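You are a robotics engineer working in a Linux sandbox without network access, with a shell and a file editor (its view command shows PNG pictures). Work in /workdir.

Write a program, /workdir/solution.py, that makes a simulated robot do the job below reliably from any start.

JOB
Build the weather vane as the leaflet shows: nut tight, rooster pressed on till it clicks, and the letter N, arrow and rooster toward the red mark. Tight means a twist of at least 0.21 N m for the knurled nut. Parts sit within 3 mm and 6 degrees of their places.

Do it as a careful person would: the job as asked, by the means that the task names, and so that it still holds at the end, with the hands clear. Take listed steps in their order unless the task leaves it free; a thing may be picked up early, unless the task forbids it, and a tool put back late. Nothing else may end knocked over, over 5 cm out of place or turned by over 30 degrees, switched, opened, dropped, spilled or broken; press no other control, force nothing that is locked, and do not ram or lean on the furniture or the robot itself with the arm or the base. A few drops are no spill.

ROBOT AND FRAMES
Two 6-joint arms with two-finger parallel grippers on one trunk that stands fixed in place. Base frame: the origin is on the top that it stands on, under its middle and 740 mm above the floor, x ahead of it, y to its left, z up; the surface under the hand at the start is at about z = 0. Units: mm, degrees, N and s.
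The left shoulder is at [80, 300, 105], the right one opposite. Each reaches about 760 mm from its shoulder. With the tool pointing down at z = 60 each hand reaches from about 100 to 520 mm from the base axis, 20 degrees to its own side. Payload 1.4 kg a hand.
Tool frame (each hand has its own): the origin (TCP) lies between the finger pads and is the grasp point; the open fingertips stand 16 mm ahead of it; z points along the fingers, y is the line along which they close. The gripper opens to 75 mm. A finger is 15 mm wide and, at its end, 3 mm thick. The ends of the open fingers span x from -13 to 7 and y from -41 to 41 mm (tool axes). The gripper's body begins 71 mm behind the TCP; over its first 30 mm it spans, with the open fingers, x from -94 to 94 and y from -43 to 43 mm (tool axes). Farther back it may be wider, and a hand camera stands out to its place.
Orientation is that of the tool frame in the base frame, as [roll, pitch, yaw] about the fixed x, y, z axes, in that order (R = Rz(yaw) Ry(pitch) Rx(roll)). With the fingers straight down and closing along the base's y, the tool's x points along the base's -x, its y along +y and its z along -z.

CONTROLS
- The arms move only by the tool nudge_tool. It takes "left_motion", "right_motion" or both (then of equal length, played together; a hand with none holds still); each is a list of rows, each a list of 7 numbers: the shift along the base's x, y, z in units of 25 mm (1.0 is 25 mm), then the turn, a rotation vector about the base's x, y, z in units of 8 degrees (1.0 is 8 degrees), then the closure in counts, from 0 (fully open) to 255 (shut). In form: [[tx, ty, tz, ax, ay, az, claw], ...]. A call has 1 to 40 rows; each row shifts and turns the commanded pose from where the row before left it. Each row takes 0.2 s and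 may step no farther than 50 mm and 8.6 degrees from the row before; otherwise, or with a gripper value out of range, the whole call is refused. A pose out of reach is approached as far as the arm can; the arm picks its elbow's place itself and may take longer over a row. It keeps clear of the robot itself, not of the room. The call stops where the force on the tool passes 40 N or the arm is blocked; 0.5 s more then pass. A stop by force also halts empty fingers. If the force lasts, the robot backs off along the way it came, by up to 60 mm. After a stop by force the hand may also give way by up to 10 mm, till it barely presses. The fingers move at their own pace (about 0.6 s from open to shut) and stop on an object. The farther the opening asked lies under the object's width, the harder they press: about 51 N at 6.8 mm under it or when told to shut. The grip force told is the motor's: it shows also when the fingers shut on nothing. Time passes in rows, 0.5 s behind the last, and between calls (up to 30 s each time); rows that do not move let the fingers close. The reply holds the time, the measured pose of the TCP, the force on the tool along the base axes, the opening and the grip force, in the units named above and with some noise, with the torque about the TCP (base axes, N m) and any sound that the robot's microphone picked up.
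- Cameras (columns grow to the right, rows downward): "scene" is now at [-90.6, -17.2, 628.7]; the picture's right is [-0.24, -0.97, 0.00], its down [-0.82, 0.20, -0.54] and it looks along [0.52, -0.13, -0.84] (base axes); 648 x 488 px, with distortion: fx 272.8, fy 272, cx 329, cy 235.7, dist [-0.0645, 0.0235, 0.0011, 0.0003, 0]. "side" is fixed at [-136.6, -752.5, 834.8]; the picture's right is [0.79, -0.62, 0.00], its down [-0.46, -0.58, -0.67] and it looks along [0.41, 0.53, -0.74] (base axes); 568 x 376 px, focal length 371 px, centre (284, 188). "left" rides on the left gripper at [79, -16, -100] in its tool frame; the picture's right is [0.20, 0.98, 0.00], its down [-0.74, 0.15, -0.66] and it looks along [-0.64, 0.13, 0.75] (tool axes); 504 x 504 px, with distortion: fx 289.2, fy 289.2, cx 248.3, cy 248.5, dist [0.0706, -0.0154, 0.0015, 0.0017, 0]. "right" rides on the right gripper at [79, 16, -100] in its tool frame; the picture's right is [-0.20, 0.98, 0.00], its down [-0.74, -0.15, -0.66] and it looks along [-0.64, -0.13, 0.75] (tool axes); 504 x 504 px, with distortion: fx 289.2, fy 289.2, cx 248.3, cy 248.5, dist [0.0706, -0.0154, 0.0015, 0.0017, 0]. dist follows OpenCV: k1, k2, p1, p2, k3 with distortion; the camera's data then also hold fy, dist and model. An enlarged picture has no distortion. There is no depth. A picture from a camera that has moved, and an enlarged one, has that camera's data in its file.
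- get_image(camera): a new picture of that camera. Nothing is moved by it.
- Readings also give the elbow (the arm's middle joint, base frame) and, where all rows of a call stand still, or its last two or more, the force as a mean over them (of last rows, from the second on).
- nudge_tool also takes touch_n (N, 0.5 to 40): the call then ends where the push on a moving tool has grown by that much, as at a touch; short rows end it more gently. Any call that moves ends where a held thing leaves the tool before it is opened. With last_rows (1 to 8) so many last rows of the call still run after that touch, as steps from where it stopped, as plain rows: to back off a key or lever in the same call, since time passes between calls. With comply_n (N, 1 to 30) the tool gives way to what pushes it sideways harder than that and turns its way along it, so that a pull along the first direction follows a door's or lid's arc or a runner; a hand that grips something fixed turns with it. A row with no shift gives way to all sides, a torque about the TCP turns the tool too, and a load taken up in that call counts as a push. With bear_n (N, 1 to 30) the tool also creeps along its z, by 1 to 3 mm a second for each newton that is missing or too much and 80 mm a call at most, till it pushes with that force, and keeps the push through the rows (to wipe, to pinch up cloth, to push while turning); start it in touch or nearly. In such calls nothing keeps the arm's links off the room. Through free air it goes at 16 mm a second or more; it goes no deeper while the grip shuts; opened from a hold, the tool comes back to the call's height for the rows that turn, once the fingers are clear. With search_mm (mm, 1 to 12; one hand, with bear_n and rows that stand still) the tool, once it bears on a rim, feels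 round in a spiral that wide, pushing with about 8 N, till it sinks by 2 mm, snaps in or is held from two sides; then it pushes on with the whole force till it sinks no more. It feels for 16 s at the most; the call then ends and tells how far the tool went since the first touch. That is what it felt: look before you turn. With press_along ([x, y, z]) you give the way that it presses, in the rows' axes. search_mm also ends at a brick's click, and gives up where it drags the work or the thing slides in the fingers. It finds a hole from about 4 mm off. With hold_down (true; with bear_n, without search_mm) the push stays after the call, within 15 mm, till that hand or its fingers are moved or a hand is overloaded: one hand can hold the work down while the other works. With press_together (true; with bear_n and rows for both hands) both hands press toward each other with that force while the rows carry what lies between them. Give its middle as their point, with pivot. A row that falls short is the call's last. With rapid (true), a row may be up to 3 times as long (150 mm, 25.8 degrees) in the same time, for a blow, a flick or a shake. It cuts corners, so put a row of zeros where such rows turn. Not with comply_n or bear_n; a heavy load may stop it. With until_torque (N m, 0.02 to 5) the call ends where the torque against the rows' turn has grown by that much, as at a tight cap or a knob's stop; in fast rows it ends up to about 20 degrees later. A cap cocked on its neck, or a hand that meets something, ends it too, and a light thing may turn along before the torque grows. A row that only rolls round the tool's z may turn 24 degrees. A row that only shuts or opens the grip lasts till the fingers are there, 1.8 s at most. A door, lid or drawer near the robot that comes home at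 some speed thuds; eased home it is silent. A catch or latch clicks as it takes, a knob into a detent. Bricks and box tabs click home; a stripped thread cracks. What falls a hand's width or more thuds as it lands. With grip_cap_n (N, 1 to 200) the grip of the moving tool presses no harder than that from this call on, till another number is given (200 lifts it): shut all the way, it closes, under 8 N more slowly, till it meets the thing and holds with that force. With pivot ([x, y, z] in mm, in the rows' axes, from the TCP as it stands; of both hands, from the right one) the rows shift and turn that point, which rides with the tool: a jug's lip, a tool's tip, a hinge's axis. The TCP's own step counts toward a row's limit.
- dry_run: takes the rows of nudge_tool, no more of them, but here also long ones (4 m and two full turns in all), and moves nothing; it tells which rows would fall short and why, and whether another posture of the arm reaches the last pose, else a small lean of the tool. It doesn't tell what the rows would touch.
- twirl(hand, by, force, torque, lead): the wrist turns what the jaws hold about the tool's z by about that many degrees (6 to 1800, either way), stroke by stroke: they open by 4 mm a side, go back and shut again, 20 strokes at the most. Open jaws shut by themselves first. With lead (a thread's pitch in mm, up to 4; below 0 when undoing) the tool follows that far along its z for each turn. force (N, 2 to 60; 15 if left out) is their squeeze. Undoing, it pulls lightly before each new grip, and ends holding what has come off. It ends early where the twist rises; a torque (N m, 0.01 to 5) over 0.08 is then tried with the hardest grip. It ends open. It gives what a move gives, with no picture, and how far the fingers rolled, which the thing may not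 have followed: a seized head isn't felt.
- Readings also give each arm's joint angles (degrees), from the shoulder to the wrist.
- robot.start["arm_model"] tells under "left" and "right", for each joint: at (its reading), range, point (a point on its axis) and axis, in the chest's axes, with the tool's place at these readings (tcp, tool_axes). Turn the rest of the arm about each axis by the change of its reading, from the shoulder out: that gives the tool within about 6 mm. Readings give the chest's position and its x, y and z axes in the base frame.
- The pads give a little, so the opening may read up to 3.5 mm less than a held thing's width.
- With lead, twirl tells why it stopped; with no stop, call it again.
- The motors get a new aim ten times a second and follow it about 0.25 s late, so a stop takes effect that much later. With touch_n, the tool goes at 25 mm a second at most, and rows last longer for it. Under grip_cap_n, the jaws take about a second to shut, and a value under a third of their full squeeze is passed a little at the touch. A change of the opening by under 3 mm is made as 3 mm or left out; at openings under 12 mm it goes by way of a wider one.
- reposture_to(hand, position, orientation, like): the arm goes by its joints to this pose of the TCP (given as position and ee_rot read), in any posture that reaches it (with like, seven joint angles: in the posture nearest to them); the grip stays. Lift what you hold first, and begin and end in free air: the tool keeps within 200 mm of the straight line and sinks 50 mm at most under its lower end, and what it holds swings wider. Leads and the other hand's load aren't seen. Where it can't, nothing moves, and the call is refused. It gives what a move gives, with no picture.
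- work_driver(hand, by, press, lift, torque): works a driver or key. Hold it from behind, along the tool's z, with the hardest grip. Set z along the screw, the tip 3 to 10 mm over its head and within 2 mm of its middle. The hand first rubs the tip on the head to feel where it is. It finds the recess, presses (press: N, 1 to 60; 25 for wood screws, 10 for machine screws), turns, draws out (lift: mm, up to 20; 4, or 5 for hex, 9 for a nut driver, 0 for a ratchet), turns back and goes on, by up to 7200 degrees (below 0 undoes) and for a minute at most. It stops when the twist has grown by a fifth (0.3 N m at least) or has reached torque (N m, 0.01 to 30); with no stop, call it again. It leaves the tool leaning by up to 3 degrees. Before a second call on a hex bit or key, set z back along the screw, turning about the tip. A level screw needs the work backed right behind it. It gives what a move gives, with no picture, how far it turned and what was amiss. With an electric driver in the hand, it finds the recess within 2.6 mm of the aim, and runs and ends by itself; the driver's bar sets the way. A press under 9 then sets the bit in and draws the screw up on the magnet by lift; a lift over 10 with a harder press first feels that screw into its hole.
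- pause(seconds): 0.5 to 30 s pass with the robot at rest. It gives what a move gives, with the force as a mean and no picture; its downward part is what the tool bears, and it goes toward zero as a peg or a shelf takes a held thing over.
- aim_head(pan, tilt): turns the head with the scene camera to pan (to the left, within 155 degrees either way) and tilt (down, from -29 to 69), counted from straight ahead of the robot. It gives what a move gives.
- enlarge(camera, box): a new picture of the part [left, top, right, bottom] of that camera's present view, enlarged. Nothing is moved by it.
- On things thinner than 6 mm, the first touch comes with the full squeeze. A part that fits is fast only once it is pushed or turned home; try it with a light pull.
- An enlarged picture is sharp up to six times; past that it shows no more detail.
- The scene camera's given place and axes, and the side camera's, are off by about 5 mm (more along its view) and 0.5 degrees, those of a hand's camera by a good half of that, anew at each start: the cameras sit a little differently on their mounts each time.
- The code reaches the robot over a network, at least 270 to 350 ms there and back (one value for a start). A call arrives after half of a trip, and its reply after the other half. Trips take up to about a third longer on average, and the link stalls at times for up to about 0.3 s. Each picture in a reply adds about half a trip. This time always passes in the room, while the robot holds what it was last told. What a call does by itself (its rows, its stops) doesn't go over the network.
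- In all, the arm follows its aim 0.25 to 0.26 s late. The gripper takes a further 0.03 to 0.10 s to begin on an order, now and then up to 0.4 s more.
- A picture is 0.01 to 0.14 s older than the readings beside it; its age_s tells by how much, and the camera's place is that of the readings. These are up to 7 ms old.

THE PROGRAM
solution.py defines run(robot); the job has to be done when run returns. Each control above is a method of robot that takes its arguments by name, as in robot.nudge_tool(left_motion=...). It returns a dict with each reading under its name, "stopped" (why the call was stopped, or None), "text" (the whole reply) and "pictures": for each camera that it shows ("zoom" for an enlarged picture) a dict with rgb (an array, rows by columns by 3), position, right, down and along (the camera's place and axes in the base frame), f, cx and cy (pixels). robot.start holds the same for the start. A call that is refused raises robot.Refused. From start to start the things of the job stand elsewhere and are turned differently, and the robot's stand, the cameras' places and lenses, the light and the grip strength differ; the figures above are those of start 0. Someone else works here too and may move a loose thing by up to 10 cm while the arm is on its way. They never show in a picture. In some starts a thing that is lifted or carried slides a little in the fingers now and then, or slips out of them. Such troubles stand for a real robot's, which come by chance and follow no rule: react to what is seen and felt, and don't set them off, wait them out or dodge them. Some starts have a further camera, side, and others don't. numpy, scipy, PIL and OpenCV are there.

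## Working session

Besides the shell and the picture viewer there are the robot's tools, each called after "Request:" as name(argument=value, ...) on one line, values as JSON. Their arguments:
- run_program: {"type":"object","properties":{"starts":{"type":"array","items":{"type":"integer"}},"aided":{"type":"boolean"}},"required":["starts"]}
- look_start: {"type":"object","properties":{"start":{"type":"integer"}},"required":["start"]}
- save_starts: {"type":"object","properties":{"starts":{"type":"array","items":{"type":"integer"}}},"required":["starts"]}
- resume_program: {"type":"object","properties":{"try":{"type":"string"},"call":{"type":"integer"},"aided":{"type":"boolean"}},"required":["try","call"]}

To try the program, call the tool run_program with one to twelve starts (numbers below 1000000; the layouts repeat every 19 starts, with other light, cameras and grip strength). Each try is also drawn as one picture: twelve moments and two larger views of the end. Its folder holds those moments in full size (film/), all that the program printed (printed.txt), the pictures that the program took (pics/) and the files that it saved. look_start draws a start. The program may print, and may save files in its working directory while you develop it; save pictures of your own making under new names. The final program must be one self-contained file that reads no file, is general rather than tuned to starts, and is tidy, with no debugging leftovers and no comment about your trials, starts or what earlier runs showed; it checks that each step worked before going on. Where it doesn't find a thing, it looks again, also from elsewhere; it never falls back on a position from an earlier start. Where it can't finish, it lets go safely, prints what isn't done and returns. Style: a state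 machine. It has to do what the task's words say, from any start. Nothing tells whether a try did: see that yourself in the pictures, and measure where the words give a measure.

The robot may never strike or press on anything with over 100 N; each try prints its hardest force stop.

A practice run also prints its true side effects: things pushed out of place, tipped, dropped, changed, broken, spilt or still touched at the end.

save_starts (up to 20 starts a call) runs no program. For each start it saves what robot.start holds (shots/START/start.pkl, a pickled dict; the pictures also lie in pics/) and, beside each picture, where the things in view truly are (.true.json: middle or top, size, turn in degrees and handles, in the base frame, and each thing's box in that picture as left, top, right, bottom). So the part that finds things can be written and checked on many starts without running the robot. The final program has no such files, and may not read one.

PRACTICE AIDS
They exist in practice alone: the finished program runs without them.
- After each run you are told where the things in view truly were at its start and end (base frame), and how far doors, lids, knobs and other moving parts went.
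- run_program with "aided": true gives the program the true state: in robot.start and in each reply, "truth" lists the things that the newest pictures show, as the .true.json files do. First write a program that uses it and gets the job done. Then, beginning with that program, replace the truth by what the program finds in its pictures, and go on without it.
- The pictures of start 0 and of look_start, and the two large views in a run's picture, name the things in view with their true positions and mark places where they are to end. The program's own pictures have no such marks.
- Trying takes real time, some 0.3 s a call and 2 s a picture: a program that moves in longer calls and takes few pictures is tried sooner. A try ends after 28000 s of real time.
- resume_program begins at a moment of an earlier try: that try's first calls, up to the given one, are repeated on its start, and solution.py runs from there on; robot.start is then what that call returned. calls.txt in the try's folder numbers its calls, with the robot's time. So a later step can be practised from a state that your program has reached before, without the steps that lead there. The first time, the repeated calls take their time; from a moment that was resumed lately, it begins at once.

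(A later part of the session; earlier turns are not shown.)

View /workdir/runs/028_start26/film.png

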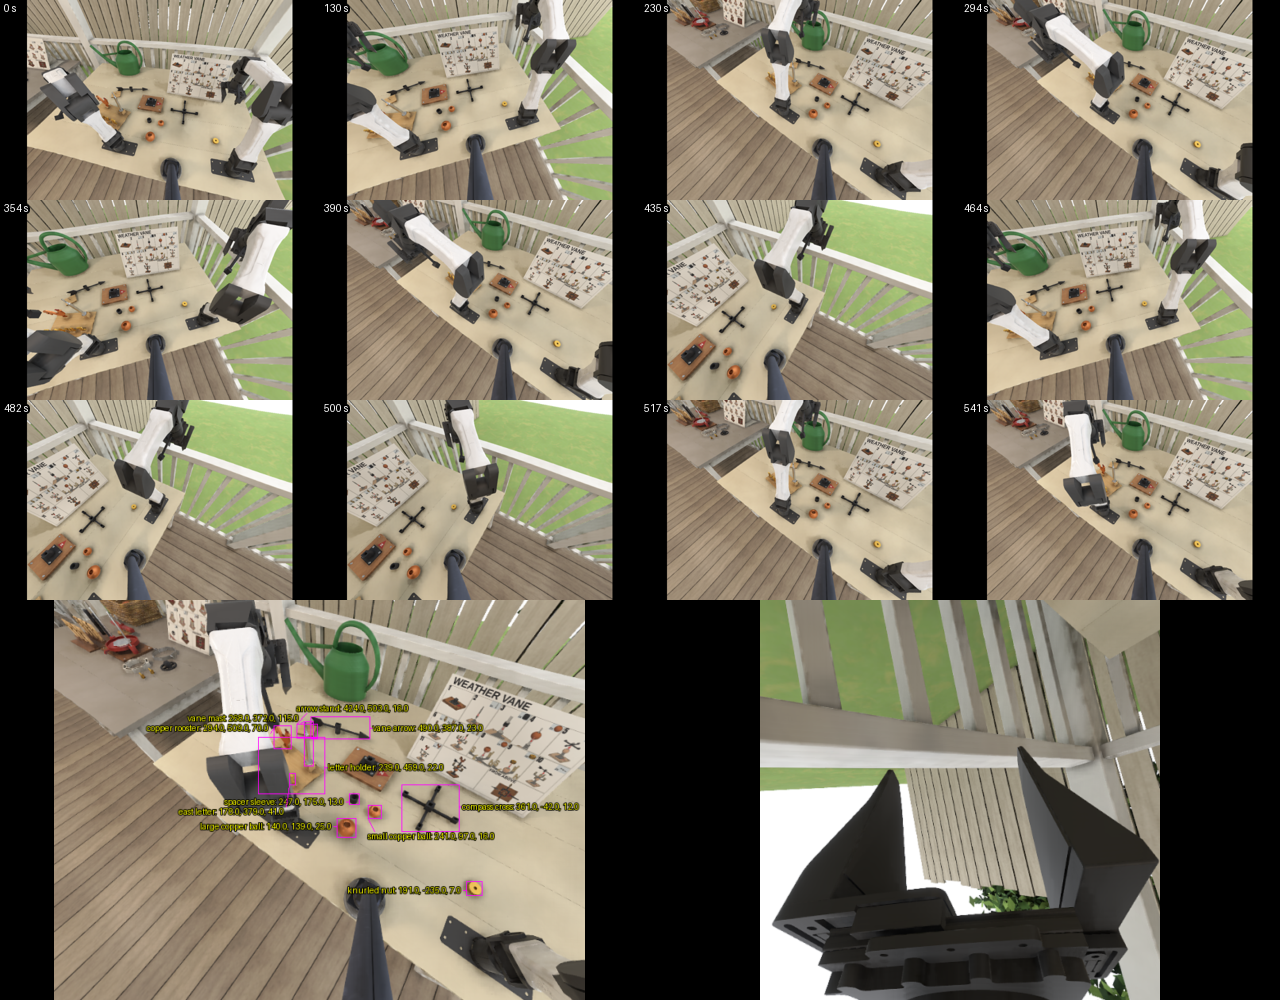

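```bash
cd /workdir; wc -l src/*.py; cat src/s00_head.py src/s10_geom.py src/s20_shape.py
```

```text
    18 src/s00_head.py
   166 src/s10_geom.py
   218 src/s20_shape.py
   127 src/s25_parts.py
   221 src/s30_vision.py
   125 src/s32_detect.py
   219 src/s35_belief.py
   148 src/s40_plan.py
   192 src/s50_rig.py
   373 src/s55_grips.py
   135 src/s58_search.py
   101 src/s59_hunt.py
   188 src/s60_skills.py
   203 src/s65_turn.py
   229 src/s70_job.py
  2663 total
"""Builds the weather vane of the leaflet with two arms."""
import copy
import functools
import itertools

import cv2
import numpy as np
from scipy.spatial.transform import Rotation

DEG = np.pi / 180
UP = np.array([0.0, 0.0, 1.0])
HANDS = ("right", "left")


class Trouble(Exception):
    """A step did not work out."""


# ---------------------------------------------------------------- poses

def _turn(angle, i, j):
    """Rotation matrices that turn axis i toward axis j; angle (degrees) may be an array."""
    angle = np.asarray(angle, float) * DEG
    m = np.zeros(angle.shape + (3, 3))
    m[..., 3 - i - j, 3 - i - j] = 1
    m[..., i, i] = m[..., j, j] = np.cos(angle)
    m[..., j, i] = np.sin(angle)
    m[..., i, j] = -m[..., j, i]
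    return m


def rx(angle):
    return _turn(angle, 1, 2)


def ry(angle):
    return _turn(angle, 2, 0)


def rz(angle):
    return _turn(angle, 0, 1)


def pose(rot=np.eye(3), at=(0, 0, 0)):
    m = np.eye(4)
    m[:3, :3], m[:3, 3] = rot, at
    return m


def spin(angle):
    return pose(rz(angle))


def shift(x=0.0, y=0.0, z=0.0):
    return pose(at=(x, y, z))


def about(frame, angles, tool):
    """A tool's poses as it turns, with a frame, about that frame's upright axis."""
    return np.array([frame @ spin(angle) for angle in angles]) @ tool


def inverse(m):
    return pose(m[:3, :3].T, -m[:3, :3].T @ m[:3, 3])


def carry(m, points):
    return np.asarray(points, float) @ m[:3, :3].T + m[:3, 3]


def to_rotvec(rot):
    return Rotation.from_matrix(rot).as_rotvec() / DEG


def from_rotvec(vector):
    return cv2.Rodrigues(np.asarray(vector, float) * DEG)[0]


def twist(six):
    """The pose made of a shift (mm) and a rotation vector (degrees)."""
    return pose(from_rotvec(six[3:]), six[:3])


def moved(m, six):
    """Pose m shifted along, and turned on the spot about, the outer frame's axes."""
    return pose(from_rotvec(six[3:]) @ m[:3, :3], m[:3, 3] + six[:3])


def difference(a, b):
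    """The six numbers for which moved(b, six) is a."""
    return np.r_[a[:3, 3] - b[:3, 3], to_rotvec(a[:3, :3] @ b[:3, :3].T)]


def norm(v):
    return np.linalg.norm(v, axis=-1)


def unit(v):
    v = np.asarray(v, float)
    return v / np.maximum(norm(v), 1e-9)[..., None]


def dot(a, b):
    return (a * b).sum(-1)


def wrap(angle, period=360):
    return (angle + period / 2) % period - period / 2


def heading(m):
    return np.arctan2(m[1, 0], m[0, 0]) / DEG


def lean(m):
    return np.arccos(np.clip(m[2, 2], -1, 1)) / DEG


# ---------------------------------------------------------------- arm kinematics

FINGERS_DOWN = np.diag([-1.0, 1.0, -1.0])
SIDE = {"right": 1, "left": -1}
SHOULDER = {hand: np.array([60.0, -300.0 * side, 105.0]) for hand, side in SIDE.items()}
UPPER_ARM = np.array([0.0, 0.0, 264.0])
FOREARM = np.array([-60.0, 0.0, 245.0])
WRIST = np.array([0.0, 0.0, -73.9])
HAND = np.array([44.0, 0.0, 166.3])
STIFFNESS = np.array([500, 500, 500, 10, 10, 10])  # N m to the radian
LIMITS = {hand: np.array([sorted((-148 * side, 173 * side)), (-88, 118), (2, 175), (-88, 88), (-88, 88), (-118, 118)], float)
          for hand, side in SIDE.items()}


def tool_pose(at, yaw=0.0, tilt=0.0):
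    """Fingers down, closing level; a positive tilt swings the fingertips toward yaw and lowers the camera."""
    return pose(rz(yaw) @ ry(-tilt) @ FINGERS_DOWN, at)


def links(hand, q):
    """Origin and axes of upper arm, forearm, wrist and tool; q may hold many sets of joint angles."""
    q = np.asarray(q, float)
    base = rz(q[..., 0])
    upper = base @ ry(q[..., 1])
    fore = upper @ ry(q[..., 2])
    wrist = fore @ ry(q[..., 3] - 180)
    tool = wrist @ rx(q[..., 4]) @ rz(q[..., 5]) @ FINGERS_DOWN
    shoulder = SHOULDER[hand] + 20 * base[..., 0]
    elbow = shoulder + upper @ UPPER_ARM
    joint = elbow + fore @ FOREARM
    return (shoulder, upper), (elbow, fore), (joint, wrist), (joint + wrist @ WRIST + tool @ HAND, tool)


def forward(hand, q):
    at, rot = links(hand, q)[3]
    return pose(rot, at)


def backward(hand, m):
    """Joint angles that put the tool at pose m (or at many poses); where the arm is too short it is fully stretched."""
    joint = m[..., :3, 3] - m[..., :3, :3] @ HAND - SHOULDER[hand]
    swing = np.arctan2(joint[..., 1], joint[..., 0]) / DEG
    rot = rz(-swing) @ m[..., :3, :3] @ FINGERS_DOWN
    pitch = np.arctan2(rot[..., 0, 2], rot[..., 2, 2]) / DEG
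    wrist = ry(pitch) @ WRIST
    out, up = norm(joint[..., :2]) - 20 - wrist[..., 0], joint[..., 2] - wrist[..., 2]
    a, b = norm(UPPER_ARM), norm(FOREARM)
    bend = np.arccos(np.clip((out * out + up * up - a * a - b * b) / (2 * a * b), -1, 1))
    shoulder = (np.arctan2(out, up) - np.arctan2(b * np.sin(bend), a + b * np.cos(bend))) / DEG
    elbow = (bend - np.arctan2(FOREARM[0], FOREARM[2])) / DEG
    return np.stack([swing, shoulder, elbow, pitch + 180 - shoulder - elbow, np.arcsin(np.clip(-rot[..., 1, 2], -1, 1)) / DEG,
                     np.arctan2(rot[..., 1, 0], rot[..., 1, 1]) / DEG], -1)


def give(hand, q, point):
    """Degrees by which the joints' aims must lead for each newton pressed down at a point (given in the tool's frame)."""
    at, rot = links(hand, q[..., None, :] + np.r_[np.zeros((1, 6)), 0.01 * np.eye(6)])[3]
    height = at[..., 2] + dot(rot[..., 2, :], point[..., None, :])
    return (height[..., :1] - height[..., 1:]) / 0.01 / 1000 / DEG ** 2 / STIFFNESS


def joint_room(hand, q):
    """Degrees left to the nearest joint limit; the elbow also keeps away from full stretch."""
    return np.minimum(np.minimum(q - LIMITS[hand][:, 0], LIMITS[hand][:, 1] - q).min(-1), q[..., 2] - 28)


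# ---------------------------------------------------------------- shapes

BLACK, COPPER, BRASS, STEEL, WOOD, RED, GREEN, TABLE = range(8)
UPRIGHT = pose(rx(90))  # an outline drawn in x and y stands up in x and z


def rectangle(length, width, x=0.0, y=0.0):
    return np.array([(-1, -1), (1, -1), (1, 1), (-1, 1)]) * (length / 2, width / 2) + (x, y)


def triangulate(outline):
    """Ear clipping of an anticlockwise outline, as index triples."""
    def area(a, b, c):
        return (b[0] - a[0]) * (c[1] - a[1]) - (b[1] - a[1]) * (c[0] - a[0])

    left, found = list(range(len(outline))), []
    while len(left) > 2:
        for k in range(len(left)):
            ear = left[k - 2], left[k - 1], left[k]
            a, b, c = outline[list(ear)]
            if area(a, b, c) > 0 and not any(min(area(a, b, p), area(b, c, p), area(c, a, p)) > 0
                                             for p in outline[[i for i in left if i not in ear]]):
                break
        found.append(ear)
        left.remove(ear[1])
    return found


class Solid:
    """An obstacle: a box, or (with two sizes) a cylinder, about the origin of a frame."""

    def __init__(self, frame, *size):
        self.frame, self.half = frame, np.array(size, float) / 2

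    def at(self, frame):
        return Solid(frame @ self.frame, *(2 * self.half))

    def distance(self, points):
        local = (points - self.frame[:3, 3]) @ self.frame[:3, :3]
        if len(self.half) == 2:
            local = np.stack([norm(local[..., :2]), local[..., 2]], -1)
        beyond = np.abs(local) - self.half
        return norm(np.maximum(beyond, 0)) + np.minimum(beyond.max(-1), 0)


def block(length, width, low, high, x=0.0, y=0.0):
    return Solid(shift(x, y, (low + high) / 2), length, width, high - low)


def post(diameter, low, high, x=0.0, y=0.0):
    return Solid(shift(x, y, (low + high) / 2), diameter, high - low)


class Shape:
    """A thing's edges, to be matched in pictures, its faces, which hide edges, and solids that enclose it."""

    def __init__(self, step=1.5, round=False):
        self.step, self.round = step, round
        self.sharp = np.zeros((0, 13))   # point, tangent, both faces' normals, colour
        self.smooth = np.zeros((0, 10))  # point on an axis, axis, radius, normal (radial, axial), colour
        self.faces = np.zeros((0, 3, 3))
        self.sphere = None
        self.solids = []

    def _sharp(self, frame, colour, points, *directions):
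        rot = frame[:3, :3].T
        columns = [carry(frame, points)] + [np.broadcast_to(d, points.shape) @ rot for d in directions]
        self.sharp = np.vstack([self.sharp, np.c_[np.hstack(columns), np.full(len(points), colour)]])

    def _fractions(self, length):
        count = max(1, int(round(length / self.step)))
        return ((np.arange(count) + 0.5) / count)[:, None]

    def edge(self, a, b, one, other, colour, frame=np.eye(4)):
        a, b = np.asarray(a, float), np.asarray(b, float)
        self._sharp(frame, colour, a + (b - a) * self._fractions(norm(b - a)), unit(b - a), one, other)
        return self

    def mark(self, outline, z, colour, frame=np.eye(4)):
        """An outline on a face: paint, or the rim of a hole."""
        for a, b in zip(outline, np.roll(outline, -1, 0)):
            self.edge((*a, z), (*b, z), UP, UP, colour, frame)
        return self

    def loft(self, sections, colour, frame=np.eye(4)):
        """A body through level sections, each an (outline, z), listed from below; the outlines run anticlockwise."""
        rings = np.array([np.c_[outline, np.full(len(outline), z)] for outline, z in sections], float)
        ahead = np.roll(rings, -1, 1)
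        walls = unit(np.cross(ahead[1:] - rings[:-1], rings[1:] - ahead[:-1]))
        ends = np.tile(UP, (1, rings.shape[1], 1))
        normals = np.concatenate([-ends, walls, ends])
        for k, n in np.ndindex(rings.shape[:2]):
            if normals[k, n] @ normals[k + 1, n] < 0.85:
                self.edge(rings[k, n], ahead[k, n], normals[k, n], normals[k + 1, n], colour, frame)
            if k and normals[k, n] @ normals[k, n - 1] < 0.85:
                self.edge(rings[k - 1, n], rings[k, n], normals[k, n], normals[k, n - 1], colour, frame)
        low, high = rings.min((0, 1)), rings.max((0, 1))
        self.solids.append(Solid(frame @ shift(*(low + high) / 2), *(high - low)))
        ears = np.array(triangulate(rings[0, :, :2]))
        faces = [np.stack(corners, 2).reshape(-1, 3, 3) for corners in
                 ((rings[:-1], ahead[:-1], ahead[1:]), (rings[:-1], ahead[1:], rings[1:]))]
        self.faces = np.vstack([self.faces, carry(frame, np.vstack(faces + [rings[-1][ears], rings[0][ears[:, ::-1]]]))])
        return self

    def prism(self, outline, low, high, colour, frame=np.eye(4)):
        outline = np.asarray(outline, float)
        if cv2.contourArea(outline.astype(np.float32), True) < 0:
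            outline = outline[::-1]
        return self.loft([(outline, low), (outline, high)], colour, frame)

    def box(self, length, width, low, high, colour, x=0.0, y=0.0, frame=np.eye(4)):
        return self.prism(rectangle(length, width, x, y), low, high, colour, frame)

    def ring(self, radius, z, colour, frame=np.eye(4), one=(0, 1), other=(0, 1)):
        """A circular edge between two faces with the given (radial, axial) normals."""
        out = rz(360 * self._fractions(2 * np.pi * radius)[:, 0])[..., 0]
        self._sharp(frame, colour, out * radius + z * UP, np.cross(UP, out),
                    out * one[0] + UP * one[1], out * other[0] + UP * other[1])
        return self

    def bore(self, radius, height, colour):
        return self.ring(radius, 0, colour, one=(0, -1), other=(0, -1)).ring(radius, height, colour)

    def lathe(self, profile, colour, frame=np.eye(4), hides=True):
        """A turned body; profile lists (radius, z) from below."""
        profile = np.array([(0, profile[0][1]), *profile, (0, profile[-1][1])], float)
        normals = unit(np.diff(profile, axis=0)[:, ::-1] * (1, -1))
        for k in range(1, len(profile) - 1):
            if normals[k - 1] @ normals[k] < 0.85 and profile[k, 0] > 1:
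                self.ring(*profile[k], colour, frame, normals[k - 1], normals[k])
        for a, b, normal in zip(profile, profile[1:], normals):
            if normal[0] > 0.05:
                r, z = (a + (b - a) * self._fractions(norm(b - a))).T
                rest = np.tile([*normal, colour], (len(r), 1))
                rows = np.c_[carry(frame, z[:, None] * UP), np.tile(frame[:3, 2], (len(r), 1)), r, rest]
                self.smooth = np.vstack([self.smooth, rows])
        return self._turned_faces(profile, frame) if hides else self

    def _turned_faces(self, profile, frame):
        self.solids.append(post(2 * profile[:, 0].max(), profile[0, 1], profile[-1, 1]).at(frame))
        spokes = rz(np.linspace(0, 360, 13))[..., 0]
        grid = spokes * profile[:, None, :1] + UP * profile[:, None, 1:]
        a, b, c, d = grid[:-1, :-1], grid[:-1, 1:], grid[1:, 1:], grid[1:, :-1]
        faces = np.vstack([np.stack(corners, 2).reshape(-1, 3, 3) for corners in ((a, b, c), (a, c, d))])
        self.faces = np.vstack([self.faces, carry(frame, faces)])
        return self

    def ball(self, radius, height, colour):
        """A sphere with flat top and bottom."""
        self.sphere = radius, height / 2, colour
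        angles = np.linspace(-1, 1, 6) * np.arcsin(height / 2 / radius)
        normals = np.c_[np.cos(angles), np.sin(angles)]
        profile = normals * radius + (0, height / 2)
        self.ring(*profile[0], colour, one=normals[0], other=(0, -1)).ring(*profile[-1], colour, one=normals[-1])
        return self._turned_faces(np.vstack([(0, 0), profile, (0, height)]), np.eye(4))

    def add(self, other, frame):
        self._sharp(frame, other.sharp[:, 12], *(other.sharp[:, k:k + 3] for k in (0, 3, 6, 9)))
        smooth = np.c_[carry(frame, other.smooth[:, :3]), other.smooth[:, 3:6] @ frame[:3, :3].T, other.smooth[:, 6:]]
        self.smooth = np.vstack([self.smooth, smooth])
        self.faces = np.vstack([self.faces, carry(frame, other.faces)])
        self.solids += [solid.at(frame) for solid in other.solids]
        return self

    def hull(self, spacing=6):
        """Sparse points that span the shape."""
        points = self.sharp[:, :3]
        if self.sphere:
            points = np.vstack([points, self.faces.reshape(-1, 3)])
        points = np.vstack([points, self.smooth[:, :3]])
        return points[np.unique(np.round(points / spacing), axis=0, return_index=True)[1]]

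    def outline_from(self, eye):
        """Edge points that face the eye, the normals of their planes of sight, colours, and which lie on the outline."""
        point, tangent, one, other = (self.sharp[:, k:k + 3] for k in (0, 3, 6, 9))
        sight = unit(eye - point)
        facing = np.c_[dot(one, sight), dot(other, sight)]
        keep = facing.max(1) > 0.02
        normal = unit(np.cross(tangent, sight))
        normal *= np.where(dot(normal, one + other) < 0, -1, 1)[:, None]
        found = [(point[keep], normal[keep], self.sharp[keep, 12], facing.min(1)[keep] <= 0.02)]
        centre, axis = self.smooth[:, :3], self.smooth[:, 3:6]
        radius, radial, axial, colour = self.smooth[:, 6:].T
        height = dot(eye - centre, axis)
        across = eye - centre - height[:, None] * axis
        cosine = (radial * radius - axial * height) / (radial * norm(across) + 1e-9)
        keep = np.abs(cosine) < 1
        for sign in (1, -1):
            sine = sign * np.sqrt(np.maximum(1 - cosine ** 2, 0))
            out = unit(across) * cosine[:, None] + np.cross(axis, unit(across)) * sine[:, None]
            found.append(((centre + out * radius[:, None])[keep], (out * radial[:, None] + axis * axial[:, None])[keep],
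                          colour[keep], np.ones(keep.sum(), bool)))
        if self.sphere:
            radius, middle, colour = self.sphere
            sight, cosine = unit(eye - middle * UP), min(radius / norm(eye - middle * UP), 1)
            circle = rz(360 * self._fractions(2 * np.pi * radius)[:, 0])[..., 0][:, :2] @ np.linalg.svd(sight[None])[2][1:]
            normal = sight * cosine + circle * np.sqrt(1 - cosine ** 2)
            normal = normal[np.abs(normal[:, 2]) * radius < middle]
            found.append((normal * radius + middle * UP, normal, np.full(len(normal), colour), np.ones(len(normal), bool)))
        return [np.concatenate(column) for column in zip(*found)]


def hidden(points, faces, slack=0.8):
    """Which points lie behind a face; both are given in a camera's frame."""
    if not len(points) or not len(faces):
        return np.zeros(len(points), bool)
    spots = points[:, :2] / points[:, 2:]
    beside = ((faces[..., :2] < spots.min(0) * faces[..., 2:]).all(1) | (faces[..., :2] > spots.max(0) * faces[..., 2:]).all(1))
    faces = faces[~beside.any(1) & (faces[..., 2].min(1) < points[:, 2].max())]
    normals = np.cross(faces[:, 1] - faces[:, 0], faces[:, 2] - faces[:, 0])
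    offsets = dot(normals, faces[:, 0])
    faces, normals, offsets = (a[offsets < -1e-6] for a in (faces, normals, offsets))
    inside = points @ normals.T * (1 - slack / norm(points))[:, None] < offsets
    for k in range(3):
        inside &= points @ np.cross(faces[:, k - 1], faces[:, k]).T <= 0
    return inside.any(1)
```

```bash
cd /workdir; cat src/s35_belief.py src/s40_plan.py src/s50_rig.py
```

```text
# ---------------------------------------------------------------- what is believed about the robot and the things

class Belief:
    """Jointly Gaussian knowledge of named groups of six numbers (mm and degrees)."""

    def __init__(self):
        self.mean, self.covariance, self.places, self.used = np.zeros(0), np.zeros((0, 0)), {}, set()

    def __getitem__(self, name):
        self.used.add(name)
        return self.mean[self.places[name]]

    def fade(self, name, share, spread):
        """Keeps only a share of what is known about a group; the rest is drawn anew with this spread."""
        if name not in self.places:
            self.places[name] = slice(len(self.mean), len(self.mean) + 6)
            self.mean, self.covariance = np.pad(self.mean, (0, 6)), np.pad(self.covariance, (0, 6))
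        place = self.places[name]
        self.mean[place] *= share
        self.covariance[place] *= share
        self.covariance[:, place] *= share
        self.loosen(name, np.multiply(spread, np.sqrt(1 - share ** 2)))

    def loosen(self, name, spread, axes=np.eye(3)):
        """Adds this spread, along and about the given axes, to a group."""
        root = np.kron(np.eye(2), axes) * spread
        self.covariance[self.places[name], self.places[name]] += root @ root.T

    def slopes(self, function):
        """The pose that the function gives, and how it changes with each number."""
        self.used = set()
        value, slopes = function(), np.zeros((6, len(self.mean)))
        for k in [k for name in self.used for k in range(len(self.mean))[self.places[name]]]:
            self.mean[k] += 1e-3
            other = function()
            self.mean[k] -= 1e-3
            turn = other[:3, :3] @ value[:3, :3].T
            slopes[:, k] = np.r_[other[:3, 3] - value[:3, 3], turn[[2, 0, 1], [1, 2, 0]] / DEG] * 1e3
        return value, slopes

    def expect(self, function):
        value, slopes = self.slopes(function)
        return value, slopes @ self.covariance @ slopes.T

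    def redefine(self, name, slopes):
        """The group now stands for the deviation of another quantity, which has these slopes."""
        change = np.eye(len(self.mean))
        change[self.places[name]] = slopes
        self.covariance = change @ self.covariance @ change.T
        self.mean[self.places[name]] = 0

    def learn(self, function, seen, information, pull=np.zeros(6), noise=np.zeros((6, 6))):
        """Takes in that the function's pose was seen at this pose, with this information and remaining pull."""
        before = self.mean.copy()
        for _ in range(4):
            value, slopes = self.slopes(function)
            off = difference(value, seen) + slopes @ (before - self.mean)
            link = self.covariance @ slopes.T
            gain = link @ np.linalg.inv(np.eye(6) + information @ (slopes @ link + noise))
            step = before + gain @ (pull - information @ off) - self.mean
            self.mean += step
            if np.abs(step).max() < 0.7:
                break
        self.covariance -= gain @ information @ link.T
        self.covariance = (self.covariance + self.covariance.T) / 2


ON_TABLE = np.array([8, 8, 0.2, 0.15, 0.15, 4])


class Thing:
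    """A thing whose pose is believed relative to its parent: the table (None), another thing or an arm."""

    def __init__(self, belief, name):
        self.belief, self.name, self.shape = belief, name, SHAPES[name]
        self.forget()

    def put(self, parent, anchor, spread, entry=0):
        """The thing is at the anchor, give or take the spread in its parent's axes, and comes free when lifted by entry."""
        self.parent, self.anchor, self.entry, self.lost = parent, anchor, entry, False
        self.belief.fade(self.name, 0, 0)
        self.belief.loosen(self.name, spread, anchor[:3, :3].T)

    def forget(self):
        self.put(None, shift(z=-2000), ON_TABLE)
        self.lost = True

    def known(self):
        return not any(bearer.lost for bearer in self.bearers())

    def relative(self):
        return self.anchor @ twist(self.belief[self.name])

    def pose(self):
        return self.parent.pose() @ self.relative() if self.parent else self.relative()

    def pass_to(self, parent, symmetry=np.eye(4)):
        """Changes the parent, or the choice among frames in which the thing looks the same, and keeps what is known."""
        def relative():
            return (inverse(parent.pose()) @ self.pose() if parent else self.pose()) @ symmetry

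        anchor = relative()
        self.belief.redefine(self.name, self.belief.slopes(lambda: inverse(anchor) @ relative())[1])
        self.parent, self.anchor = parent, anchor

    def bearers(self):
        """The things that this one rests on, from below, and then itself."""
        return (self.parent.bearers() if isinstance(self.parent, Thing) else []) + [self]

    def points(self):
        return carry(self.pose(), self.shape.hull())

    def solids(self):
        where = self.pose()
        return [solid.at(where) for solid in self.shape.solids]


class Arm:
    """An arm's readings, and the errors that lie between them and where its tool and camera truly are."""
    DRIFT = (1.2, 1.2, 1.2, 0.25, 0.25, 0.25)

    def __init__(self, belief, hand, reply):
        self.belief, self.hand, self.claw = belief, hand, 0
        self.load, self.grasp = None, 0  # what the hand holds, and the gap at which it took it
        self.update(reply)
        self.looked, self.aim = self.joints, self.read
        for name, spread in (("joints", (1.5, 1.5, 1.5, 2, 2.5, 2.5)), ("foot", (2, 2, 2, 0.5, 0.5, 0.5)),
                             ("flange", (2.5, 2.5, 4, 0.3, 0.3, 0.3)), ("drift", self.DRIFT)):
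            belief.fade((hand, name), 0, spread)

    def update(self, reply):
        roll, pitch, yaw = reply[self.hand + "_ee_rot"]
        self.set_read(pose(rz(yaw) @ ry(pitch) @ rx(roll), reply[self.hand + "_position"]))
        self.gap = reply[self.hand + "_finger_gap"]
        self.force = np.array(reply.get(self.hand + "_mean force") or reply[self.hand + "_contact_force"], float)
        self.torque = np.array(reply[self.hand + "_torque"], float)

    def holding(self):
        return self.gap > max(self.grasp - 6, 2)

    def set_read(self, read):
        self.read, self.joints = read, backward(self.hand, read)

    def memory(self, joints):
        """How much of the error found at the last look still holds at these joint angles."""
        return np.exp(-(norm(joints - self.looked) / 45) ** 2)

    def refresh(self):
        """Before a look: the error that no model explains has changed with the posture."""
        if norm(self.joints - self.looked) > 0.3:
            self.belief.fade((self.hand, "drift"), 0.98 * self.memory(self.joints), self.DRIFT)
            self.looked = self.joints

    def _ends(self, joints):
        foot = shift(*SHOULDER[self.hand])
        return (foot @ twist(self.belief[self.hand, "foot"]) @ inverse(foot),
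                twist(self.belief[self.hand, "flange"] + self.belief[self.hand, "drift"] * self.memory(joints)))

    def pose(self):
        foot, flange = self._ends(self.joints)
        return foot @ forward(self.hand, self.joints + self.belief[self.hand, "joints"]) @ flange

    def joints_for(self, where):
        """The joint readings at which the tool truly has this pose."""
        joints = self.looked
        for _ in range(2):
            foot, flange = self._ends(joints)
            joints = backward(self.hand, inverse(foot) @ where @ inverse(flange)) - self.belief[self.hand, "joints"]
        return joints

    def room(self, poses):
        """Degrees left to the nearest joint limit, for many poses of the tool."""
        foot, flange = self._ends(self.joints)
        return joint_room(self.hand, backward(self.hand, inverse(foot) @ poses @ inverse(flange)) - self.belief[self.hand, "joints"])

    def reading_for(self, where):
        return forward(self.hand, self.joints_for(where))

    def true_joints(self):
        return backward(self.hand, self.pose())

    def faces(self):
        frames = [pose(rot, at) for at, rot in links(self.hand, self.true_joints())]
        return np.vstack([carry(frame, faces) for frame, faces in zip(frames, (*ARM_FACES, hand_faces(self.hand, self.gap)))])


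class Camera:
    """The scene camera, or one that rides on an arm."""

    def __init__(self, belief, name, picture, arm=None):
        self.belief, self.name, self.arm = belief, name, arm
        view = View(picture)
        self.mount = inverse(arm.read) @ view.given if arm else view.given
        self.size, self.distortion = view.size, np.array(picture.get("dist", np.zeros(5)), float)
        self.matrix = np.r_[np.c_[np.diag(view.focal), view.centre], [(0, 0, 1)]]
        belief.fade((name, "mount"), 0, (2.7, 2.7, 5, 0.5, 0.5, 0.5) if arm else (5, 5, 9, 0.5, 0.5, 0.5))

    def seat(self):
        return self.mount @ twist(self.belief[self.name, "mount"])

    def pose(self):
        return self.arm.pose() @ self.seat() if self.arm else self.seat()

    def pixels(self, points):
        """Where points appear in the full, distorted picture."""
        seen = carry(inverse(self.pose()), points)
        rays = np.c_[np.clip(seen[:, :2] / np.maximum(seen[:, 2:], 1), -1.5, 1.5), np.ones(len(seen))]
        return cv2.projectPoints(rays, np.zeros(3), np.zeros(3), self.matrix, self.distortion)[0][:, 0]

    def box(self, points, margin):
        """The part of the picture that holds these points with a margin (mm) around them."""
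        pixels = np.clip(self.pixels(points), 0, self.size)
        low, high = pixels.min(0), pixels.max(0)
        spare = 2 * margin * self.matrix[0, 0] / norm(np.mean(points, 0) - self.pose()[:3, 3])
        size = np.clip(((high - low + spare) / self.size).max(), 1 / 6, 1) * self.size
        corner = np.clip((low + high - size) / 2, 0, self.size - size)
        return [float(value) for value in (*corner, *(corner + size))]


# ---------------------------------------------------------------- clearance and paths

def _rod(a, b, radius, count):
    return [(*p, radius) for p in np.linspace(a, b, count)]


def _finger_balls():
    """Balls (x, y beyond the pad, z, radius) that fill one finger."""
    balls = []
    for z, near, far, thick in ((13, 5.5, -8, 4), (6, 6.5, -13, 5), (-2, 7.5, -18, 7), (-11, 8, -24, 10), (-22, 9, -32, 14),
                                (-35, 10, -42, 19), (-48, 10, -58, 24), (-60, 10, -94, 24)):
        r = thick / 2
        balls += _rod((near - r, r, z), (far + r, r, z), r, int(np.ceil((near - far) / max(thick * 0.8, 5))))
    return np.array(balls)


FINGER_BALLS = _finger_balls()
BODY_BALLS = np.array([(x, y, -84, 15) for x in np.linspace(-80, -8, 5) for y in np.linspace(-30, 30, 4)]
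                      + _rod((-44, 0, -115), (-44, 0, -170), 33, 4) + [(-85, 0, -110, 20)]
                      + _rod((-89, -36, -76), (-89, 36, -76), 7, 7))
ARM_BALLS = (np.array(_rod((0, 0, 60), (0, 0, 264), 44, 6)),
             np.array(_rod((-45, 0, 30), (-60, 0, 245), 40, 7)),
             np.array([(0, 0, -30, 38), (45, 0, -74, 36), (70, 0, -74, 30)]))


@functools.lru_cache
def hand_balls(hand, gap):
    camera = np.array([79, 16 * SIDE[hand], -101])
    fingers = [(FINGER_BALLS + (0, gap / 2, 0, 0)) * (1, side, 1, 1) for side in (1, -1)]
    return np.vstack(fingers + [BODY_BALLS, _rod((-5, 0, -135), camera, 7, 9), [(*camera, 18)]])


def place_balls(at, rot, balls):
    """Balls given in a frame (or in many frames at once) in the outer frame."""
    centres = balls[:, :3] @ np.swapaxes(rot, -1, -2) + at[..., None, :]
    return np.concatenate([centres, np.broadcast_to(balls[:, 3:], centres.shape[:-1] + (1,))], -1)


def gaps(these, those):
    """The distances between two sets of balls."""
    a, b = these[..., :3], those[..., :3]
    squares = dot(a, a)[..., None] + dot(b, b)[..., None, :] - 2 * a @ np.swapaxes(b, -1, -2)
    return np.sqrt(np.maximum(squares, 0)) - these[..., 3:] - those[..., None, :, 3]


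def as_balls(points, radius):
    return np.c_[points, np.full(len(points), radius)]


STAND = [post(130, 0, 25), post(60, 0, 600, -10), block(120, 120, 540, 720, -90)] + [
    solid for x, y, _ in SHOULDER.values() for solid in (post(100, 0, 145, x + 5, y), block(80, 205, 0, 8, x, y))]


COARSE_HAND = np.array([(-44, 0, -85, 72), (-44, 0, -150, 40), (-15, 0, -25, 58), (70, 0, -104, 32), (25, 0, -120, 22)])


class Space:
    """The room as one arm meets it, with what its hand holds; the other arm may take any of the given postures.

    The other hand is given a wide berth, unless its fingers' gap is told.
    """

    def __init__(self, hand, gap, solids, postures=(), load=np.zeros((0, 4)), floor=0, other_gap=None):
        self.hand, self.gap, self.load, self.floor, self.solids = hand, gap, load, floor, list(solids) + STAND
        other = HANDS[hand == "right"]
        bodies = [balls + (0, 0, 0, 10) for balls in (*ARM_BALLS, COARSE_HAND)]
        if other_gap is not None:
            bodies[-1] = hand_balls(other, round(other_gap)) + (0, 0, 0, 3)
        self.other = np.vstack([np.zeros((0, 4))] + [
            place_balls(*link, balls) for joints in postures for link, balls in zip(links(other, joints), bodies)])

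    def clearance(self, joints, gap=None, tips=1, floor=None):
        """The least distance to anything, for each set of joint angles; that of the fingertips counts tips times."""
        hand = np.vstack([hand_balls(self.hand, self.gap if gap is None else gap), self.load])
        upper, fore, wrist, tool = (place_balls(*link, balls) for link, balls in
                                    zip(links(self.hand, np.atleast_2d(joints)), (*ARM_BALLS, hand)))
        balls = np.concatenate([upper[:, 2:], fore, wrist, tool], 1)
        centres, radii = balls[..., :3], balls[..., 3]
        least = centres[..., 2] - radii - (self.floor if floor is None else floor)
        low, high = centres.min((0, 1)), centres.max((0, 1))
        for solid in self.solids:
            middle = solid.frame[:3, 3]
            if norm(middle - np.clip(middle, low, high)) < norm(solid.half) + 100:
                least = np.minimum(least, solid.distance(centres) - radii)
        least[:, -len(hand):] *= np.where(hand[:, 2] > -15, tips, 1)
        least = least.min(1)
        for mine, theirs in ((balls, self.other[None]), (tool, upper)):
            if theirs.shape[1]:
                least = np.minimum(least, gaps(mine, theirs).min((1, 2)))
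        return least

    def way_out(self, tool, then):
        """Where the tool best goes in a straight line to get out of a tight spot and have room in the space that follows."""
        best, most = tool, -np.inf
        for direction in (-tool[:3, 2], unit(UP - tool[:3, 2]), UP, unit(UP + tool[:3, 0]), -tool[:3, 2] * (1, 1, 0)):
            poses = np.array([shift(*direction * mm) @ tool for mm in range(0, 140, 7)])
            way = backward(self.hand, poses)
            clear, room = self.clearance(way, floor=0), joint_room(self.hand, way)
            usable = np.cumprod((clear > min(clear[0] - 1.5, 8)) & (room > min(room[0] - 0.5, 2)))
            clear = np.where(usable, np.minimum(np.minimum(clear, then.clearance(way)), 26), -np.inf)
            if clear.max() > most + 2:
                best, most = poses[clear.argmax()], clear.max()
            if most == 26:
                break
        return best

    def route(self, start, goal, margin):
        """Joint-space waypoints that keep the margin, except near an end that lies closer; None if there are none."""
        ends = np.minimum(self.clearance([start, goal]) - 1, margin)

        def free(a, b):
            way = np.linspace(a, b, int(np.abs(b - a).max() / 2) + 2)
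            need = np.minimum(*(end + 0.5 * np.abs(way - q).max(1) for end, q in zip(ends, (start, goal))))
            need = np.minimum(need, margin)
            return all((self.clearance(way[k::4]) >= need[k::4]).all() for k in (2, 0, 1, 3) if len(way) > k)

        if free(start, goal):
            return [goal]
        random = np.random.default_rng(0)
        vias = start + (goal - start) * random.uniform(0.1, 0.9, (500, 1)) + random.normal(size=(500, 6)) * random.uniform(3, 35, (500, 1))
        vias = vias[joint_room(self.hand, vias) > 2]
        costs = norm(vias - start) + norm(vias - goal) + links(self.hand, vias)[3][0][:, 2] / 4
        for via in vias[np.argsort(costs)][:250]:
            if self.clearance(via)[0] > margin and free(start, via) and free(via, goal):
                return [via, goal]
        low = np.maximum(LIMITS[self.hand][:, 0] + 3, np.minimum(start, goal) - 50)
        high = np.minimum(LIMITS[self.hand][:, 1] - 3, np.maximum(start, goal) + 50)
        low[2] = max(low[2], 30)
        trees = [[start]], [[goal]]
        for turn in range(1200):
            mine, theirs = trees[turn % 2], trees[1 - turn % 2]
            aim = random.uniform(low, high)
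            branch = min(mine, key=lambda way: norm(way[-1] - aim))
            new = branch[-1] + (aim - branch[-1]) * min(1, random.uniform(6, 45) / norm(aim - branch[-1]))
            if not free(branch[-1], new):
                continue
            mine.append(branch + [new])
            meeting = min(theirs, key=lambda way: norm(way[-1] - new))
            if free(new, meeting[-1]):
                way = (mine[-1] + meeting[::-1])[::1 if turn % 2 == 0 else -1]
                short = [0]
                while short[-1] < len(way) - 1:
                    short.append(next(k for k in range(len(way) - 1, short[-1], -1)
                                      if k == short[-1] + 1 or free(way[short[-1]], way[k])))
                return [way[k] for k in short[1:]]
        return None


# ---------------------------------------------------------------- moving and looking

PLAY = {"base": 0, "holder": (0.8, 0.8, 0, 0, 0, 0.4), "mast": (0.25, 0.25, 0.1, 0.6, 0.6, 1),
        "cross": (0.3, 0.3, 0.2, 0.8, 0.8, 1.5), "arrow": (0.3, 0.3, 0.2, 0.8, 0.8, 2)}
LOW_THINGS = 40  # travel stays above whatever may lie unseen on the table


def claw_for(gap):
    return int(np.clip(round(255 * (1 - gap / 75)), 0, 255))


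def eased(poses, mm, degrees):
    """Poses along a densely given path, one to a row, beginning and ending slowly."""
    steps = np.array([difference(b, a) for a, b in zip(poses, poses[1:])])
    along = np.r_[0, np.cumsum(np.maximum(norm(steps[:, :3]) / mm, norm(steps[:, 3:]) / degrees) + 1e-9)]
    count = 1
    while (speeds := np.minimum(np.minimum(np.arange(count) + 1, count - np.arange(count)) / 3, 1)).sum() < along[-1]:
        count += 1
    places = np.interp(np.cumsum(speeds) / speeds.sum() * along[-1], along, np.arange(len(poses)))
    return [moved(poses[k], steps[k] * (place - k)) for place, k in zip(places, np.minimum(places.astype(int), len(steps) - 1))]


class Rig:
    """The robot together with all that is believed about it and about the things around it."""

    def __init__(self, robot):
        self.robot, self.belief, self.clicked = robot, Belief(), False
        self.things = {name: Thing(self.belief, name) for name in SHAPES}
        self.arms = {hand: Arm(self.belief, hand, robot.start) for hand in HANDS}
        self.cameras = {name: Camera(self.belief, name, robot.start["pictures"][name], self.arms.get(name))
                        for name in ("scene", *HANDS)}

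    def other(self, arm):
        return self.arms[HANDS[arm.hand == "right"]]

    def note(self, reply):
        for arm in self.arms.values():
            arm.update(reply)
        self.clicked |= "snap" in reply["text"]
        return reply

    # Moves. Poses are true poses of the tool unless they are called readings.

    def play(self, arm, readings, **options):
        """Leads the arm's aim through these readings, one to a row; the reply of the last call is returned."""
        steps = [difference(b, a) for a, b in zip([arm.aim] + readings, readings)]
        rows = [[float(value) for value in (*step[:3] / 25, *step[3:] / 8, arm.claw)] for step in steps]
        for first in range(0, len(rows), 40):
            reply = self.note(self.robot.nudge_tool(**{arm.hand + "_motion": rows[first:first + 40]}, **options))
            arm.aim = arm.read if reply["stopped"] else readings[:first + 40][-1]
            if arm.load and not arm.holding():
                raise Trouble(f"the {arm.load.name} slipped out of the fingers")
            if reply["stopped"] and options:
                break
            if reply["stopped"]:
                raise Trouble(f"the {arm.hand} arm {reply['stopped']}")
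        return reply

    def push(self, arm, *poses, mm=15, degrees=5, **options):
        """Moves the aim straight from pose to pose, whether or not the soft arm can follow."""
        return self.play(arm, eased([arm.aim] + [arm.reading_for(where) for where in poses], mm, degrees), **options)

    def glide(self, arm, *poses, **options):
        """Moves a tool that is in free air straight from pose to pose, making up for what it trails its aim."""
        arm.aim = arm.read
        return self.push(arm, *poses, **options)

    def relax(self, arm):
        """Takes back what the aim has been pushed beyond the tool."""
        self.play(arm, eased([arm.aim, arm.read], 8, 3))

    def settle(self, arm, where, mm=1.0, tries=4):
        """Corrects for sag and friction until the tool rests at the pose."""
        wound = np.zeros(6)
        for _ in range(tries):
            off = difference(arm.reading_for(where), arm.read)
            if norm(off[:3]) < mm and norm(off[3:]) < 0.7 * mm:
                break
            self.glide(arm, where)
            wound += difference(arm.aim, arm.read)
            if norm(wound[:3]) > 10:
                arm.aim = moved(arm.read, wound)
                raise Trouble(f"something is in the way of the {arm.hand} hand")

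    def solids(self, *without):
        return [solid for thing in self.things.values() if thing not in without for solid in thing.solids()]

    def space(self, arm, gap=None, postures=()):
        """The room for this arm's travel, with what it holds; the other arm is going to take the postures."""
        load = as_balls(carry(arm.load.relative(), arm.load.shape.hull(10)), 3) if arm.load else np.zeros((0, 4))
        return Space(arm.hand, round(arm.gap if gap is None else gap), self.solids(arm.load),
                     [self.other(arm).true_joints(), *postures], load, LOW_THINGS)

    def travel(self, arm, where, gap=None, stop_short=False):
        """Takes the tool clear of everything to a pose, or only to the start of the last, straight stretch.

        The fingers take the new gap only after the hand has backed out into the open.
        """
        space, speed = self.space(arm, gap), (30, 6) if arm.load else (42, 8)
        out, before = self.space(arm).way_out(arm.pose(), space), space.way_out(where, space)
        ends = backward(arm.hand, np.array([out, before]))
        way = space.route(*ends, 22) or space.route(*ends, 12)
        if way is None:
            raise Trouble(f"there is no clear way for the {arm.hand} arm")
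        if norm(difference(out, arm.pose())) > 3:
            self.glide(arm, out, mm=20)
        corners, readings = [arm.joints] + [arm.joints_for(forward(arm.hand, joints)) for joints in way], []
        for a, b in zip(corners, corners[1:]):
            readings += eased([forward(arm.hand, joints) for joints in np.linspace(a, b, int(np.abs(b - a).max() / 3) + 2)], *speed)
        if not stop_short:
            readings += eased([readings[-1], arm.reading_for(where)], 20, 5)
        arm.aim, arm.claw = arm.read, arm.claw if gap is None else claw_for(gap)
        self.play(arm, readings)

    def grip(self, arm, gap, **options):
        arm.claw = claw_for(gap)
        return self.play(arm, [arm.aim], **options)

    # Looks.

    def picture(self, camera, points=None, margin=10):
        """A new picture, enlarged around the points if there are any."""
        if points is None:
            view = View(self.robot.get_image(camera=camera.name)["pictures"][camera.name])
        else:
            view = View(self.robot.enlarge(camera=camera.name, box=camera.box(points, margin))["pictures"]["zoom"])
        if camera.arm:
            camera.arm.set_read(view.given @ inverse(camera.mount))
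        else:
            camera.mount = view.given
        for arm in self.arms.values():
            if arm is camera.arm or arm.load:
                arm.refresh()
        return view

    def faces(self, without=None):
        """All that can hide a thing from a camera."""
        return np.vstack([arm.faces() for arm in self.arms.values() if arm is not without]
                         + [carry(thing.pose(), thing.shape.faces) for thing in self.things.values()
                            if thing is not without and thing.known() and thing.name not in ("can", "leaflet")])

    def in_view(self, camera, thing):
        """Whether a good part of a thing should show in a camera's picture."""
        eye, pixels = inverse(camera.pose()), camera.pixels(thing.points())
        inside = ((pixels > 10) & (pixels < camera.size - 10)).all(1)
        return (inside & ~hidden(carry(eye, thing.points()), carry(eye, self.faces(thing)))).mean() > 0.4

    def match(self, camera, view, thing, doubt=0):
        """Lays a thing on a picture, allowing that it has moved by the doubt (mm and degrees, in its parent's axes)."""
        expected, covariance = self.belief.expect(lambda: inverse(camera.pose()) @ thing.pose())
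        covariance += model_noise(expected)
        eye = inverse(camera.pose())
        root = np.kron(np.eye(2), (eye @ thing.parent.pose() if thing.parent else eye)[:3, :3]) * doubt
        match = Match(view, thing.shape, expected, covariance + root @ root.T, carry(eye, self.faces(thing)))
        match.surprise = match.distance(covariance)
        return match

    def observe(self, camera, view, thing, doubt=None, least=0.55):
        """Learns a thing's pose from a picture, where it is expected or else within the doubt; tells whether it was seen."""
        match, moved_by = self.match(camera, view, thing), None
        if doubt is not None and match.count and (match.found < 0.8 or match.surprise > 4):
            wider = self.match(camera, view, thing, doubt)
            gain = wider.found * min(wider.count / match.count / 0.85, 1) - match.found
            if gain > (-0.01 if match.surprise > 4 else max(0.08, 16 / match.count)):
                match, moved_by = wider, doubt
        if match.found < least or match.count < 25:
            return False
        if moved_by is not None:
            self.belief.loosen(thing.name, moved_by, thing.anchor[:3, :3].T)
        elif match.surprise > 3.5:
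            self.belief.loosen((camera.name, "drift" if camera.arm else "mount"), Arm.DRIFT)
            self.unsettle(thing)
        self.belief.learn(lambda: inverse(camera.pose()) @ thing.pose(), match.pose, match.information, match.pull,
                          model_noise(match.pose))
        return True

    def unsettle(self, thing):
        """A thing has been touched: it, and all that bears it, may have shifted within its play."""
        for bearer in thing.bearers():
            self.belief.loosen(bearer.name, PLAY.get(bearer.name, (0.3, 0.3, 0.2, 0.7, 0.7, 1)))

    def calibrate_camera(self, arm):
        """Finds how a hand's camera sits on its mount from the fingers in its picture."""
        camera, fingers = self.cameras[arm.hand], finger_shape(arm.gap)
        view = self.picture(camera, carry(arm.pose(), fingers.hull()), 12)
        match = Match(view, fingers, *self.belief.expect(lambda: inverse(camera.seat())), np.zeros((0, 3, 3)))
        if match.found > 0.5:
            self.belief.learn(lambda: inverse(camera.seat()), match.pose, match.information, match.pull,
                              np.diag(np.square([0.2, 0.6, 0.8, 0.5, 0.5, 0.3])))
        return match.found > 0.5
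```

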